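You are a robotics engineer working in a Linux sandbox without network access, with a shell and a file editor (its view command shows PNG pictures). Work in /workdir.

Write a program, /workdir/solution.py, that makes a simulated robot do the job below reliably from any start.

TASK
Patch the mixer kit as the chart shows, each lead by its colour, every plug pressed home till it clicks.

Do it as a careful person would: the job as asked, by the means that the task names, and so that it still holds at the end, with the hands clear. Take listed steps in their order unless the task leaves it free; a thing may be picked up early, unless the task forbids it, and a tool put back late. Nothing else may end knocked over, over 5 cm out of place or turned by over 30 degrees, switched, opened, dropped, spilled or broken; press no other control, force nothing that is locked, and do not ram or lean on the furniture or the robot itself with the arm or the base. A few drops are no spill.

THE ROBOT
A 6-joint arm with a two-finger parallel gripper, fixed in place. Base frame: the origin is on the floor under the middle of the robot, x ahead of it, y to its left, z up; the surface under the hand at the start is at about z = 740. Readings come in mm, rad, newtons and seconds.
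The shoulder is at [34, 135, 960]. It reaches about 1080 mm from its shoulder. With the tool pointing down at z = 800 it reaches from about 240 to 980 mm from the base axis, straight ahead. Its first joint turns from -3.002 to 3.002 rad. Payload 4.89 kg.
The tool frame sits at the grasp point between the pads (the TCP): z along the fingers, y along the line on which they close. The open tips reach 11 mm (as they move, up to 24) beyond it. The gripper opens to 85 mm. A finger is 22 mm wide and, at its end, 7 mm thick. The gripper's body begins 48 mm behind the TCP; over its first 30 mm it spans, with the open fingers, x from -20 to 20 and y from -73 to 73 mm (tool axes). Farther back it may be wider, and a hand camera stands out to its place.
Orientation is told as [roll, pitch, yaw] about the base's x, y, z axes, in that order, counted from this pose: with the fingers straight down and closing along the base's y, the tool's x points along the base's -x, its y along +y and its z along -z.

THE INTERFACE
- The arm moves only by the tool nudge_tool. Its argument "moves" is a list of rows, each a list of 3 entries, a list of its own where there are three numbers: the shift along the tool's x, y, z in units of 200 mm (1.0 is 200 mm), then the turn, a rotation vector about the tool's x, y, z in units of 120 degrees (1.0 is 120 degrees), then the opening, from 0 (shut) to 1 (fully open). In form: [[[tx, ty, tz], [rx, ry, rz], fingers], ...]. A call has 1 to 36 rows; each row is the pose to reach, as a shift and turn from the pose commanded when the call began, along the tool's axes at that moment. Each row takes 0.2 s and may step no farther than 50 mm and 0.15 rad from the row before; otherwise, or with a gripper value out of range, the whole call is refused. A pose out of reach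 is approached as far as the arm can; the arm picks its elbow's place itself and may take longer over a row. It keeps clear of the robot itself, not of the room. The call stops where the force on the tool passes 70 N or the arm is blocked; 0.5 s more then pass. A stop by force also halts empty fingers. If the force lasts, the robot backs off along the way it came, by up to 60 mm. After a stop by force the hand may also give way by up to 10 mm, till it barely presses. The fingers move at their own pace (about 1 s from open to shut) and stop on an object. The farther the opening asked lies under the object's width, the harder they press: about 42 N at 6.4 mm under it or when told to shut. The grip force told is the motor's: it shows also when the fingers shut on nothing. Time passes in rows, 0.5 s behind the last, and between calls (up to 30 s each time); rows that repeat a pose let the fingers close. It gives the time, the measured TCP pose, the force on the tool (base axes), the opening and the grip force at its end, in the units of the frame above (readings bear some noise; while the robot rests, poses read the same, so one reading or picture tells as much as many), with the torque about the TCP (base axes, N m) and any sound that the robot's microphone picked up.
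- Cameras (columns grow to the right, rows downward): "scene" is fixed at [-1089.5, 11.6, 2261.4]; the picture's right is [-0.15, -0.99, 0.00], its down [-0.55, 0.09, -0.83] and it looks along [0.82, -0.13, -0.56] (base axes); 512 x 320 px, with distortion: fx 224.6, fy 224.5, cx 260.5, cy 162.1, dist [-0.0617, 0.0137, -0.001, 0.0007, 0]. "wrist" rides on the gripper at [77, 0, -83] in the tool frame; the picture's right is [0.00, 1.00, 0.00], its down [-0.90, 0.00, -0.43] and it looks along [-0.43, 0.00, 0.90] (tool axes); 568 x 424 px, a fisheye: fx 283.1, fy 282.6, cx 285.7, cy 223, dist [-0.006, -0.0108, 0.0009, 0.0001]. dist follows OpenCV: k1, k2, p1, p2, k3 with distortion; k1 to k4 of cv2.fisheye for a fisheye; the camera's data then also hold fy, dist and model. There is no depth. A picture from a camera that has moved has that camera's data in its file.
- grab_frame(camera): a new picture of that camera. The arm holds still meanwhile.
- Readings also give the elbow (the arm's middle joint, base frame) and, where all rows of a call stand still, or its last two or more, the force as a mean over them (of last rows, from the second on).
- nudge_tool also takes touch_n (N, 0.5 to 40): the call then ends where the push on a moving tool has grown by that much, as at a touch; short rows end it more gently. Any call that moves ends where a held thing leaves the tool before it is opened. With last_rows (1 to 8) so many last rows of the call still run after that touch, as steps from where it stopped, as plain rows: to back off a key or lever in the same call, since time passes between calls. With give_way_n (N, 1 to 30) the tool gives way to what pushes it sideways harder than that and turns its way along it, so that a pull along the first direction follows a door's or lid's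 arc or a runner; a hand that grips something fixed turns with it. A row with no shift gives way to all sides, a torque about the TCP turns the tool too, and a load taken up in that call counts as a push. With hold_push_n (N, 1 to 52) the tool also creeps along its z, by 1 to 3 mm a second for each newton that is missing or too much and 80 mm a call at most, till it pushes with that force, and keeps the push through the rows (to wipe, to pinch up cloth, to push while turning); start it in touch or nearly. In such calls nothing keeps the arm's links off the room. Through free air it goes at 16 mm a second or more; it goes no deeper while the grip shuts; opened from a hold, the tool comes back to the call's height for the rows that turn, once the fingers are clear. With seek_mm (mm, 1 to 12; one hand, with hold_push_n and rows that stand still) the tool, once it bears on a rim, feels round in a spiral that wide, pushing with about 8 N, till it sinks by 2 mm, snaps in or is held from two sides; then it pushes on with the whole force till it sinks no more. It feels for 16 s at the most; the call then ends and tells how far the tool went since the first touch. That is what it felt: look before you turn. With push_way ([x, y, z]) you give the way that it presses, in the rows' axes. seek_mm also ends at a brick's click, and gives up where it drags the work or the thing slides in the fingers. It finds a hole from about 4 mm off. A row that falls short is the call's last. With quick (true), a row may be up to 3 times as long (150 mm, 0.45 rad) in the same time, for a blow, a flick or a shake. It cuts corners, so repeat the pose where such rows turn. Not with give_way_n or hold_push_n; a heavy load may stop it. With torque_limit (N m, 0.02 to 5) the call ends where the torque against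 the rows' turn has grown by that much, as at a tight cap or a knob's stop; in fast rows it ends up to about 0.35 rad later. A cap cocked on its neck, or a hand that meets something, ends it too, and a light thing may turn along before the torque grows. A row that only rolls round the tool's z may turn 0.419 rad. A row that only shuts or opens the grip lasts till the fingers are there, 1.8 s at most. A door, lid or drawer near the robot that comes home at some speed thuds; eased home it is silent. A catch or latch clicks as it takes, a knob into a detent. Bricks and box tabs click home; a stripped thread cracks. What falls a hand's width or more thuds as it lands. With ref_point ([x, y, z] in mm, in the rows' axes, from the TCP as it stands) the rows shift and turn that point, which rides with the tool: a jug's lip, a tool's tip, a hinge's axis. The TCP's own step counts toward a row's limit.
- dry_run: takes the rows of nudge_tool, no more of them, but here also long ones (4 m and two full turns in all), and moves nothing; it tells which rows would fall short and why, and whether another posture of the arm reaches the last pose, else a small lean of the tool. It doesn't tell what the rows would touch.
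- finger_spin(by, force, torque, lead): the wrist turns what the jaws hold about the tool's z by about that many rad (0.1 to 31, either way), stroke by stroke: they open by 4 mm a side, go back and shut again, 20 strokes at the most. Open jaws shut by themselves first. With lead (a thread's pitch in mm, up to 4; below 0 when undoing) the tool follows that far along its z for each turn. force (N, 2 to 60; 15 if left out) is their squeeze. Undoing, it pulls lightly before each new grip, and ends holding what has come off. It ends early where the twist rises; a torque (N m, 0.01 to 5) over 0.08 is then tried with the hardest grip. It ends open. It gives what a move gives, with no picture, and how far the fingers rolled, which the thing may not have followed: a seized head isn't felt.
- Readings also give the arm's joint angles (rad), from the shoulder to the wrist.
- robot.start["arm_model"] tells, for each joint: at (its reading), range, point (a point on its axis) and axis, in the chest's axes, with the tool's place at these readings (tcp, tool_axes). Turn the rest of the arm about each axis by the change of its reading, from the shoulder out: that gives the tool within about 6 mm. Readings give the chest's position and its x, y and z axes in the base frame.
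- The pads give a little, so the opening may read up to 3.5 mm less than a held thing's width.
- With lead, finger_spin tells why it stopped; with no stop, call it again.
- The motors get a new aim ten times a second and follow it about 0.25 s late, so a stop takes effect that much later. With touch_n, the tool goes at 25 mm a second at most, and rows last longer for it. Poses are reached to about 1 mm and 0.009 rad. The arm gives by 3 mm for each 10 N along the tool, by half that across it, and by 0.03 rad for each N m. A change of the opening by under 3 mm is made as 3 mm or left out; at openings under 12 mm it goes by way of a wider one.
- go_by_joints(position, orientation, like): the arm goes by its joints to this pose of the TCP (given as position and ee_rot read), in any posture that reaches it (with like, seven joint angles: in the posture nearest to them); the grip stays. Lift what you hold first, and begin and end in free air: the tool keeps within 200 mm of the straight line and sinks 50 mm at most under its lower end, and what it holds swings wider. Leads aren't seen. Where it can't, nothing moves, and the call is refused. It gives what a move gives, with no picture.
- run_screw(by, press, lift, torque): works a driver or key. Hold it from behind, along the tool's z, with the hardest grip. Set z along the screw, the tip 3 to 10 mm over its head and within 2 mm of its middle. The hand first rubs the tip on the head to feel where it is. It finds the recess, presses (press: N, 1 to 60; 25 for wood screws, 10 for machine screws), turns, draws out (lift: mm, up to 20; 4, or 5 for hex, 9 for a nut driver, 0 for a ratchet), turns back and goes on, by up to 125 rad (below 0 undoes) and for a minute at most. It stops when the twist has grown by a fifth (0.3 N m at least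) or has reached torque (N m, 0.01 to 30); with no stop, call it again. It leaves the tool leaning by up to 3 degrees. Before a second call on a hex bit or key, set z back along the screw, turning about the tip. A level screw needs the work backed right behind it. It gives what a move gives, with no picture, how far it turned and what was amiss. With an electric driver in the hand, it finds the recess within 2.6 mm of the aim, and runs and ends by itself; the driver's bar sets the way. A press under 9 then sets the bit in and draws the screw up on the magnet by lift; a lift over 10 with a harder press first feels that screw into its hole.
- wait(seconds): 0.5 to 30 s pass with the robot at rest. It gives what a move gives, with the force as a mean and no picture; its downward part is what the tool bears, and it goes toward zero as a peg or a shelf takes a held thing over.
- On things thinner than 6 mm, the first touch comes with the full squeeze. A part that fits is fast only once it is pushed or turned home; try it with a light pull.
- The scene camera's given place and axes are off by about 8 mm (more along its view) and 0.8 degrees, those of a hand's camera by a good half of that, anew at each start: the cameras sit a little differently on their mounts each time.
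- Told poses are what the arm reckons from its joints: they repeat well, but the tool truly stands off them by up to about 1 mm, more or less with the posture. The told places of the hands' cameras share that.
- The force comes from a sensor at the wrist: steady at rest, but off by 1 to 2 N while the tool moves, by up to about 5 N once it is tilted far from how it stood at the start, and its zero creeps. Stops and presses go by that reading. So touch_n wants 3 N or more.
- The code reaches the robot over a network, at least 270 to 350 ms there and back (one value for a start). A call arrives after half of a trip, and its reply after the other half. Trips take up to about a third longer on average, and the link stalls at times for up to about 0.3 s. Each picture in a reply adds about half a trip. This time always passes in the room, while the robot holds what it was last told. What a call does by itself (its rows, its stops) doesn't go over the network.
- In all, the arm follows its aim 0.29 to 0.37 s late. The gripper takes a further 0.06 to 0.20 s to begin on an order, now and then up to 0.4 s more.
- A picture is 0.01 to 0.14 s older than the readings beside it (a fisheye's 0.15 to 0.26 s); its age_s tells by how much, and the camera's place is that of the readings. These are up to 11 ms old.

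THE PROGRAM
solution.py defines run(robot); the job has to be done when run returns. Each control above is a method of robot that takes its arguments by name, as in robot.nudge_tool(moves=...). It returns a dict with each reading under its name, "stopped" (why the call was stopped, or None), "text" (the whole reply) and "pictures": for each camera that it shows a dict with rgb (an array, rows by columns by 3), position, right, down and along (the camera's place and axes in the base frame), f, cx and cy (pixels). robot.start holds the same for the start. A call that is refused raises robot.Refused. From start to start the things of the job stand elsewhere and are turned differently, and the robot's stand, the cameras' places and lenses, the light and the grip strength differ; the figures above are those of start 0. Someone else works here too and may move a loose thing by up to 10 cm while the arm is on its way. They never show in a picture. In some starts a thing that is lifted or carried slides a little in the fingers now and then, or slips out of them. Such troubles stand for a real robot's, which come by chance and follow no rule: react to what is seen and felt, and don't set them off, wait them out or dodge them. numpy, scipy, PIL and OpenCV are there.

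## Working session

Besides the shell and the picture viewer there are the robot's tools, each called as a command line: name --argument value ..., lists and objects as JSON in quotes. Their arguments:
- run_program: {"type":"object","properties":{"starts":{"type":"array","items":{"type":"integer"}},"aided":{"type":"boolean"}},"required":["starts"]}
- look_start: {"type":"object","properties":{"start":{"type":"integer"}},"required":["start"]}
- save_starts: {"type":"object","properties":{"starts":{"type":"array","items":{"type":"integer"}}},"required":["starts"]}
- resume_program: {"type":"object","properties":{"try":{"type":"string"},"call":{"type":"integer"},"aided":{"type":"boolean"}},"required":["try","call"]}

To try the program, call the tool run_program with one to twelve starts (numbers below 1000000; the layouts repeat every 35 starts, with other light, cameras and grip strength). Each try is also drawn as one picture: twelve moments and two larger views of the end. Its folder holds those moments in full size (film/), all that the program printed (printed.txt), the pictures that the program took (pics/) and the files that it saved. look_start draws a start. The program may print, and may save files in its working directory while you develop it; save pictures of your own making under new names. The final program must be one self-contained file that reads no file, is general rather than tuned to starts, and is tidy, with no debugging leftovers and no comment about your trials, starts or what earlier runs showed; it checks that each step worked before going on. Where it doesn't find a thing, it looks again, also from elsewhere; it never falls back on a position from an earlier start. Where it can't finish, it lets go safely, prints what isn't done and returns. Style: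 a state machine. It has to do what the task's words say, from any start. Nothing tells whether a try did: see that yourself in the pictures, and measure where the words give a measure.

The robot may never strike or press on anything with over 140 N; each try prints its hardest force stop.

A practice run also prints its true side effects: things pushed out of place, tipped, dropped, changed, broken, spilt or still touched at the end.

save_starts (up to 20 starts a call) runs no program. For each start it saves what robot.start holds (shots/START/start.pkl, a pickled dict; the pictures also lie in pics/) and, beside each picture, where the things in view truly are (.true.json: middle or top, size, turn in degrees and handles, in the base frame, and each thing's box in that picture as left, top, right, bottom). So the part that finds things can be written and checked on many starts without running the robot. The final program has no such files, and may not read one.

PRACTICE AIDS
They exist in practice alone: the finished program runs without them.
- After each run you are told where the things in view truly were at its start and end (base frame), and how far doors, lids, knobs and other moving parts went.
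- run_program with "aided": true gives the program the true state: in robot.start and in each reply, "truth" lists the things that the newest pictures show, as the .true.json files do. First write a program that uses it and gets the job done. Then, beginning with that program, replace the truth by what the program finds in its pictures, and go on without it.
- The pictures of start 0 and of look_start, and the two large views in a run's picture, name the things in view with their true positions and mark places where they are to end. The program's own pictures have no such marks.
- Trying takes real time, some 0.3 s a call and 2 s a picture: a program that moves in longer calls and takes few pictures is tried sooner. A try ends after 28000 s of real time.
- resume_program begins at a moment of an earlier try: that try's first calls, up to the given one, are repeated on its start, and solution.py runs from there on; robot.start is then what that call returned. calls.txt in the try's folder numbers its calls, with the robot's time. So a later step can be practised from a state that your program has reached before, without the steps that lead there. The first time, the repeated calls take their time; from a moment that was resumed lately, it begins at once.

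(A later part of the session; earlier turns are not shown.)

```bash
cd /workdir && awk '/^class Job/,0' solution.py
```

```text
class Job(Pilot):
    """The state machine: each state is a method that returns the next state, or None at the end."""

    def __init__(self, robot):
        super().__init__(robot)
        self.view = self.chart_colours = None
        self.chart_views, self.close_views, self.inspected = list(CHART_VIEWS), [], False

        # The plug in work: where it is to be laid, its hold after slipping, and the pose where it met the plate.
        self.rest = self.held = self.rim = None
        self.misses = self.regrips = self.fumbles = 0
        self.cluttered = False

        # By socket: what has been tried, and the hold with which its plug went in.
        self.attempts, self.snags, self.carries = (collections.Counter() for _ in range(3))
        self.holds = {}

        # Places where a plug proved to be none, could not be gripped, or did not look as measured.
        self.mistaken, self.awkward, self.shifty = [], [], []

    @property
    def depth(self):
        """How far the held plug's tip is under the socket's mouth."""
        return self.mouth[2] - self.held.tip(self.hand.pose)[2]

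    def loose_plugs(self, view, centre, reach):
        """The plugs on the table round a centre, the clearest first, less what has proved to be something else."""
        found = [item for colour in LEADS
                 for item in spot_plugs(view, colour, self.kit, centre, reach, hidden=self.room.mask(view, colour))]
        return [plug for score, plug in sorted(found, key=lambda item: -item[0])
                if score > 0.7 and count_near(plug.middle, self.mistaken) < 2
                and all(low < x < high for x, (low, high) in zip(self.kit.local(plug.middle), WORK_AREA))]

    def plan(self, plug, neighbours, cables=NO_SPHERES):
        """(cost, grasp, pose to lay it at), or None; the last is None where the plug can go straight to its socket."""
        litter, failures = np.vstack([plug_litter(neighbours), cables]), count_near(plug.middle, self.awkward)
        plan = plan_plugging(self.room, plug, litter, self.socket) if failures == 0 else None
        if plan is not None:
            return plan[0] + np.linalg.norm(plug.face - self.kit.socket(self.socket)) / 200, plan[1], None
        grasps = moving_grasps(self.room, plug, litter, failures)
        if not grasps:
            return None
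        plan = plan_laying(self.room, [grasp for _, grasp in grasps], neighbours, self.socket, self.tether)
        return plan and (20 + grasps[0][0] + 5 * failures + np.linalg.norm(plug.face) / 200, *plan)

    # ---- states: getting to know the kit

    def find_kit(self):
        """Find the wooden board, looking from other places if need be, and recognise the sockets on it."""
        hand = self.hand
        view = View(hand.robot.start["pictures"]["wrist"], hand.pose, hand.width)
        for spare in ([600, 200], [550, -100], [450, 450], [700, 100], [600, 200]):
            outline = board_outline(view)
            middle = at_height(spare, TABLE_GUESS) if outline is None else outline[0]
            hand.go(viewing_pose(middle, 400, bearing(middle) + math.pi), gap=LOOK_GAP)
            view = hand.look()
            outline = board_outline(view)
            if outline is None:
                continue
            middle, _, angle = outline
            side = angle - math.copysign(math.pi / 2, heading(angle + math.pi / 2) @ middle)
            hand.go(viewing_pose(middle, 330, side))
            self.view = hand.look()
            self.kit = recognise_kit(self.view)
            if self.kit is not None:
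                self.room = Room(self.kit)
                return self.calibrate
            view = self.view
        return self.finish

    def calibrate(self):
        """Fit the kit's pose and the camera's mount to close pictures of the sockets."""
        views = [self.view]
        for u, distance, side, slant in KIT_VIEWS:
            views.append(self.look_at(self.kit.world([u, 50, 45]), distance, [self.front + side], slant))
        views = [view for view in views if view is not None]
        for reach in (12.0, 3.0):
            sightings = sight_sockets(views, self.kit, reach)
            self.kit, self.hand.mount, miss = fit_kit(sightings, self.kit, self.hand.mount)
        self.room.kit = self.kit
        self.attempts["kit"] += 1
        return self.find_kit if (miss > 1.0 or len(sightings) < 20) and self.attempts["kit"] < 3 else self.find_chart

    def find_chart(self):
        """Locate the chart behind the kit by its coloured bars."""
        while self.chart_views:
            u, distance, side, slant = self.chart_views.pop(0)
            self.view = self.look_at(self.kit.world([u, 320, 130]), distance, [self.front + side], slant)
            found = self.view and locate_chart(self.view, self.kit)
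            if found:
                self.room.chart, self.chart_colours = found
                return self.read_chart
        return self.finish

    def read_chart(self):
        """Take closer pictures till the print is clear; the leads are then sorted from right to left."""
        chart, views = self.room.chart, [self.view]
        for across, up, distance in PRINT_VIEWS:
            view = self.look_at(chart.at(across, up), distance, [bearing(-chart.back)], 0.8)
            views += [view] if view else []
            routes = read_routes(views, chart, self.chart_colours)
            if routes is not None:
                self.routes = dict(sorted(routes.items(), key=lambda route: -SOCKETS[route[1][1]][1][0]))
                return self.next_plug
        return self.find_chart

    # ---- states: getting hold of a plug

    def next_plug(self):
        """Choose the next empty socket; when none is left, check the work and finish."""
        if self.hand.popped:
            return self.inspect
        for tries, (colour, sockets) in itertools.product(TRIES, self.routes.items()):
            socket = next((name for name in sockets if name not in self.room.seated), None)
            if socket is not None and self.attempts[socket] < tries:
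                self.colour, self.socket, self.inspected = colour, socket, False
                self.attempts[socket] += 1
                self.fumbles += 1
                return self.unplug if self.tether is not None and self.fumbles > 3 else self.search
        return self.finish if self.inspected else self.inspect

    def inspect(self):
        """See that every plug that clicked still stands; one that cables hide is looked at from other sides."""
        self.hand.popped, self.inspected = False, True
        unseen = dict(self.room.seated)
        for u, side, slant in INSPECTIONS:
            view = self.look_at(self.kit.world([u, 60, 60]), 340, [self.front + side], slant) if unseen else None
            for socket, colour in list(unseen.items()) if view else []:
                stands = plug_stands(view, self.kit, socket, colour)
                if stands is not None:
                    del unseen[socket]
                if stands is False:
                    self.room.unseat(socket)
                    self.tangled.add(colour)
        return self.next_plug

    def search(self):
        """Look for a loose plug of the lead in work, first where it was last seen."""
        stations = [self.kit.world([u, v, 0]) for u, v in SEARCH_STATIONS]
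        if self.colour in self.last_seen:
            known = at_height(self.last_seen[self.colour], self.kit.table)
            stations = [known] + sorted(stations, key=lambda station: np.linalg.norm(station - known))
        for station in stations[:4] if self.tether else stations:
            view = (self.look_at(station, 360, self.front + np.array([0, 0.8, -0.8, 1.6, -1.6]), 0.1)
                    or self.look_at(station, 360, bearing(-station) + np.array([0, 0.4, -0.4]), 0.5))
            if view is None:
                continue
            found = self.loose_plugs(view, station, 280)
            self.last_seen.update({plug.colour: plug.middle for plug in found[::-1]})
            plans = [(self.plan(plug, [other for other in found if other is not plug]), plug)
                     for plug in found if plug.colour == self.colour]
            plans = [((plan[0] if plan else 50) + 12 * count_near(plug.middle, self.mistaken), plug)
                     for plan, plug in plans if plan or self.room.support(plug.face) == self.kit.table]
            if plans:
                self.view, self.plug = view, min(plans, key=lambda item: item[0])[1]
                self.neighbours = [other for other in found if other is not self.plug]
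                return self.measure
        if self.tether is not None:
            return self.unplug
        self.attempts[self.socket] += 3
        return self.next_plug

    def measure(self):
        """Fit the spotted plug, and what lies round it, to close pictures, and plan how to take it."""
        spotted = self.plug
        self.close_views = [view for view in (self.side_view(spotted, side) for side in (1, -1)) if view is not None]
        views = [self.view] + self.close_views
        if self.close_views:
            self.plug, share = fit_any_roll(views, level_by_parallax(spotted, self.view, self.close_views))
        else:
            self.plug, share = fit_plug(views, spotted, 3.0)
        self.neighbours = [fit_plug(views, other, 0.3)[0] if count_near(other.middle, [spotted.middle], 60.0) else other
                           for other in self.neighbours]
        cables = cable_litter(views, self.plug, self.kit.table)
        plan = self.plan(self.plug, self.neighbours, cables) if share > 0.6 else None
        if plan is None:
            self.mistaken.append(spotted.middle)
            return self.next_plug
        _, self.grasp, self.rest = plan
        return self.pick_up

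    def unplug(self):
        """The lead's free plug can't be had: take the seated one out again, so as to draw the free one forward."""
        hand, socket = self.hand, self.tether
        pose, grasp = self.holds[socket]
        self.fumbles = 0
        if not self.travel(backed_off(pose, 60), grasp.plug.breadth + 12) or not hand.go(pose, step=5, touch_n=8):
            hand.go(backed_off(hand.pose, 50))
            return self.next_plug
        hand.grip(0)
        hand.shift(35 * UP, step=2.0)
        self.grasp, self.plug = grasp, grasp.plug
        if not self.has_plug:
            return self.let_go
        self.socket, hand.popped = self.routes[self.colour][0], False
        self.room.unseat(socket)
        self.tangled.add(self.colour)
        return self.carry

    def pick_up(self):
        """See from just above that the plug still lies as measured, and lower the open fingers round it."""
        hand = self.hand
        if not self.travel(self.grasp.above(25), self.grasp.gap):
            self.awkward.append(self.plug.middle)
            return self.next_plug
        view = hand.look()
        plug, share = fit_plug([view], self.plug, 2.0)
        if share < 0.3 or np.linalg.norm(plug.middle - self.plug.middle) > 4:
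            self.shifty.append(self.plug.middle)
            if count_near(self.plug.middle, self.shifty, 3.0) < 2:
                return self.next_plug
        else:
            self.plug = fit_plug(self.close_views + [view], self.plug, 3.0)[0]
        self.plug = settled(self.plug, self.kit.table)
        self.grasp = self.grasp.onto(self.plug)
        if not hand.go(self.grasp.above(8), self.grasp.pose, step=8, touch_n=4):
            if hand.pose[0][2] > self.grasp.pose[0][2] + 5:
                return self.fumble
            hand.shift(1.0 * UP)
        return self.close_fingers

    def close_fingers(self):
        """Grip, and judge by the width what the fingers hold."""
        hand, plug = self.hand, self.plug
        hand.grip(0)
        flat = plug.kind != "bnc" and not self.grasp.by_cable
        if flat and self.holding and min(abs(hand.width - plug.breadth), abs(hand.width - plug.depth)) > 0.5:
            hand.grip(hand.width + 5)
            hand.grip(0)
        self.grasp.taken_at(hand.pose)
        if flat and abs(hand.width - plug.depth) < abs(hand.width - plug.breadth):
            self.grasp.plug = self.plug = Plug(self.colour, plug.face, plug.angles + [0, 0, math.pi / 2])
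        widest = 8.0 if self.grasp.by_cable else math.hypot(plug.breadth, plug.depth * flat) + 1.5
        if not self.holding or hand.width > widest:
            return self.fumble
        if self.rest is not None:
            return self.lay_down
        return self.carry if self.has_plug else self.put_back

    def fumble(self):
        """The grip has failed: the next one at this place will be of another kind."""
        self.awkward.append(self.plug.middle)
        return self.let_go

    def put_back(self):
        """The hold will not do for plugging in: find a place to lay the plug and take it anew."""
        if not self.holding:
            return self.let_go
        plan = plan_laying(self.room, [self.grasp], self.neighbours, self.socket, self.tether)
        self.rest = plan[1] if plan else self.grasp.pose
        return self.lay_down

    def lay_down(self):
        """Lay the held plug where it can be taken with a hold that does for plugging in."""
        hand, grasp, above = self.hand, self.grasp, raised(self.rest, 20)
        if self.tether is None:
            face, (way, _, top) = above[0] + above[1] @ grasp.face, (above[1] @ grasp.axes).T
            out = max(0.0, self.kit.local(face)[1] - FRONT_LIMIT)
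            spots = [at_height(face - out * self.kit.v - back * way, self.kit.table + 85)
                     for back in (140 - out / 2, 50, 0)]
            ways = [(goals + [grasp.holding(spot, way, top), above], [])
                    for spot in spots for goals in self.hang_ways(spot, way, top)]
            if not self.follow_first(ways) and self.holding:
                self.bring(above)
        else:
            self.swing(above)
        if self.holding:
            tip, gap = grasp.tip(hand.pose), round(grasp.gap)
            drops = np.arange(0.0, tip[2] - self.room.support(tip) - 4, 2.0)
            clear = itertools.takewhile(lambda drop: self.room.clearance(raised(hand.pose, -drop), gap) > 1, drops)
            hand.shift(-max(clear, default=0.0) * UP, step=6, touch_n=4)
        return self.let_go

    def let_go(self):
        """Open the fingers and lift the hand clear."""
        hand = self.hand
        self.last_seen[self.colour] = hand.pose[0]
        hand.grip(self.grasp.gap)
        hand.shift(60 * UP)
        return self.next_plug

    # ---- states: plugging in

    def carry(self):
        """Bring the held plug upright over its socket."""
        side = plugging_side(self.room, self.grasp, self.socket, VEERS[self.carries[self.socket] % len(VEERS)])
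        if side is None:
            return self.put_back
        kit, self.side, self.held = self.kit, side[1], self.grasp
        self.mouth, self.rim = kit.socket(self.socket), None
        self.misses = self.regrips = 0
        self.cluttered = False
        hover = self.grasp.over(self.mouth, self.side, 28)
        arrived = self.tow(hover) if self.tether is None else self.swing(hover)
        return self.aim if arrived and self.has_plug else self.put_back

    def aim(self):
        """Look at the held plug and the socket together, and set the one over the other."""
        hand = self.hand
        for _ in range(2):
            before, views = self.held, []
            for pose in (before.over(self.mouth, self.side, 24), before.showing(self.mouth, self.side, 10)):
                hand.go(pose, step=5, touch_n=5)
                views.append(hand.look())
            view, (slip, match) = views[-1], find_slip(views, self.grasp)
            if not self.has_plug or match < 0.4 or abs(slip[2]) > 0.35:
                return self.withdraw
            slight = np.linalg.norm(self.grasp.after(slip).tip(hand.pose) - self.grasp.tip(hand.pose)) < 2.5
            self.held = self.grasp.after(slip * (0.5 if slight and self.rim is None else 1.0))
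            if np.linalg.norm(self.held.tip(hand.pose) - before.tip(hand.pose)) < 4.0:
                break
        sight = find_mouth(view, self.kit, self.socket, self.side)
        self.cluttered, hand.tare = self.cluttered or sight is None, hand.force
        if sight is not None and self.rim is None:
            self.mouth = view.place + sight * (sight @ (self.mouth - view.place))
        elif sight is not None:
            self.mouth = view.place + sight * (self.held.tip(self.rim)[2] - view.place[2]) / sight[2]
        return self.enter

    def enter(self):
        """Lower the plug till it touches: a cable if that is early, else the plate or the inside of the socket."""
        hand = self.hand
        hand.clicked = False
        hand.go(self.held.over(self.mouth, self.side, 3), step=5, touch_n=5)
        hand.go(self.held.over(self.mouth, self.side, -7), step=1.5, touch_n=6)
        if hand.clicked or self.depth > 3.0:
            return self.press_home
        return self.snagged if self.depth < -2.8 else self.feel

    def feel(self):
        """Find out whether the tip is in the hole, and feel round for the hole if it is not."""
        hand, touch, depth = self.hand, self.hand.pose, self.depth
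        if depth > 0.8:
            hand.press_down(12, np.zeros((5, 3)))
            if self.depth > depth + 0.65:
                return self.press_home
            hand.ease()
        hand.press_down(7, np.zeros((3, 3)), seek_mm=4)
        self.rim = touch if self.rim is None or touch[0][2] > self.rim[0][2] else self.rim
        return self.press_home if hand.clicked or self.depth > depth + 1.2 else self.missed

    def snagged(self):
        """A cable lies across the socket: brush it off, or come down anew with the hand turned another way."""
        hand = self.hand
        self.snags[self.socket] += 1
        hand.ease()
        hand.shift((max(self.depth, 0) + 8) * UP, step=5)
        self.cluttered = True
        if not self.has_plug or self.snags[self.socket] % 6 == 0:
            return self.withdraw
        if self.snags[self.socket] % 3:
            return self.sweep
        self.carries[self.socket] += 1
        return self.carry

    def sweep(self):
        """Push a cable off the socket with the held plug's tip."""
        hand, over = self.hand, functools.partial(self.held.over, side=self.side)
        way = heading(self.side + math.pi * (0.0, 1.0, 0.5, 1.0, 1.5)[self.snags[self.socket] % 5])
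        beside, beyond = self.mouth - 13 * way, self.mouth + 22 * way
        if hand.go(over(beside, height=10), over(beside, height=1.5), step=4, touch_n=4):
            hand.go(over(beyond, height=1.5), over(self.mouth, height=1.5), step=5, touch_n=6)
        hand.shift(8 * UP)
        return self.aim

    def missed(self):
        """The tip is not in the hole: lift it and aim again."""
        hand = self.hand
        self.misses += 1
        hand.ease()
        hand.shift((max(self.depth, 0) + 6) * UP)
        return self.aim if self.misses < 3 and self.has_plug else self.withdraw

    def press_home(self):
        """Press harder step by step till the plug clicks, but not onto what may be a cable under it."""
        hand, lean, start = self.hand, heading(self.side), self.depth
        back = (self.mouth - self.held.tip(hand.pose)) @ lean * lean
        centring = np.outer(np.minimum(np.arange(1, 9) / 3, 1), 0.7 * back)
        sway = np.outer([0, 1, 1, 0, -1, -1, 0, 0], lean)
        depths, last = [start], 14
        for force, shifts in [(14, centring)] + [(force, reach * sway) for force, reach in PUSHES]:
            stuck = force > 32 or force > 26 and depths[-1] - depths[-3] < 0.5
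            if hand.clicked or self.depth > self.plug.shape["nose"] + 3 or stuck and self.regrips == 0:
                break
            if force > 20 and self.regrips == 0 and self.depth < min(start + 1, 3.5):
                return self.missed
            if stuck and self.cluttered and self.snags[self.socket] < 5:
                return self.snagged
            hand.press_down(force, shifts)
            depths, last = depths + [self.depth], force
        if hand.clicked:
            hand.press_down(min(last, 26), np.zeros((5, 3)))
        hand.ease()
        if hand.clicked:
            return self.release
        if self.depth > 4.5 and self.regrips < 2:
            return self.regrip
        return self.snagged if self.cluttered else self.withdraw

    def regrip(self):
        """The plug sticks part way in: let it stand up by itself in the socket, and take it anew."""
        hand = self.hand
        self.regrips += 1
        hand.grip(self.plug.breadth + 6)
        hand.go(self.grasp.over(self.mouth, self.side, 4.5 - self.plug.shape["nose"]), step=3, touch_n=8)
        hand.grip(0)
        self.held = self.grasp
        return self.press_home if self.has_plug else self.let_go

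    def withdraw(self):
        """Lift the plug off the socket, so as to lay it down and begin anew."""
        hand = self.hand
        hand.ease()
        hand.shift(38 * UP, step=5)
        self.carries[self.socket] += 1
        return self.put_back

    def release(self):
        """The plug has clicked: let it go and back off along the fingers."""
        hand = self.hand
        self.room.seat(self.socket, self.colour)
        self.holds[self.socket] = (self.grasp.over(self.mouth, self.side, -self.plug.shape["nose"]), self.grasp)
        self.fumbles = 0
        hand.grip(self.plug.breadth + 14)
        p, R = backed_off(hand.pose, 50)
        tops = [(at_height(p * drawn_in, self.kit.table + SKY), R) for drawn_in in (1.0, 0.94, 0.88)]
        hand.go((p, R), next((top for top in tops if joints_for(*top) is not None), tops[-1]), step=5, touch_n=5)
        return self.next_plug

    # ---- states: ending

    def recover(self):
        """A call was refused, or a picture made no sense: put down what is held and go on, or give up."""
        self.attempts["recover"] += 1
        if self.attempts["recover"] > 6:
            return self.give_up
        if not self.routes:
            return self.find_kit
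        return self.withdraw if self.holding else self.next_plug

    def give_up(self):
        """Let go and lift the hand clear."""
        if self.holding:
            self.hand.grip(self.grasp.gap)
        self.hand.go(lifted(self.hand.pose, TABLE_GUESS + SKY), step=5, touch_n=8)
        return self.report

    def finish(self):
        """Leave the open hand high over the kit."""
        if self.room is not None:
            self.travel(viewing_pose(self.kit.world([160, 40, 0]), 470, self.front), FULL_GAP)
        return self.report

    def report(self):
        """Print what is not done."""
        undone = [f"the {colour} lead in {socket}" for colour, sockets in self.routes.items()
                  for socket in sockets if socket not in self.room.seated]
        if not self.routes:
            reason = "the kit was not found" if self.room is None else "the chart could not be read"
            print(f"Nothing is patched: {reason}.")
        elif undone:
            print("Not plugged in:", ", ".join(undone))
        return None


def run(robot):
    job = Job(robot)
    state = job.find_kit
    while state is not None:
        try:
            state = state()
        except (robot.Refused, ArithmeticError, LookupError, ValueError, cv2.error):
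            state = job.report if state == job.give_up else job.recover
```

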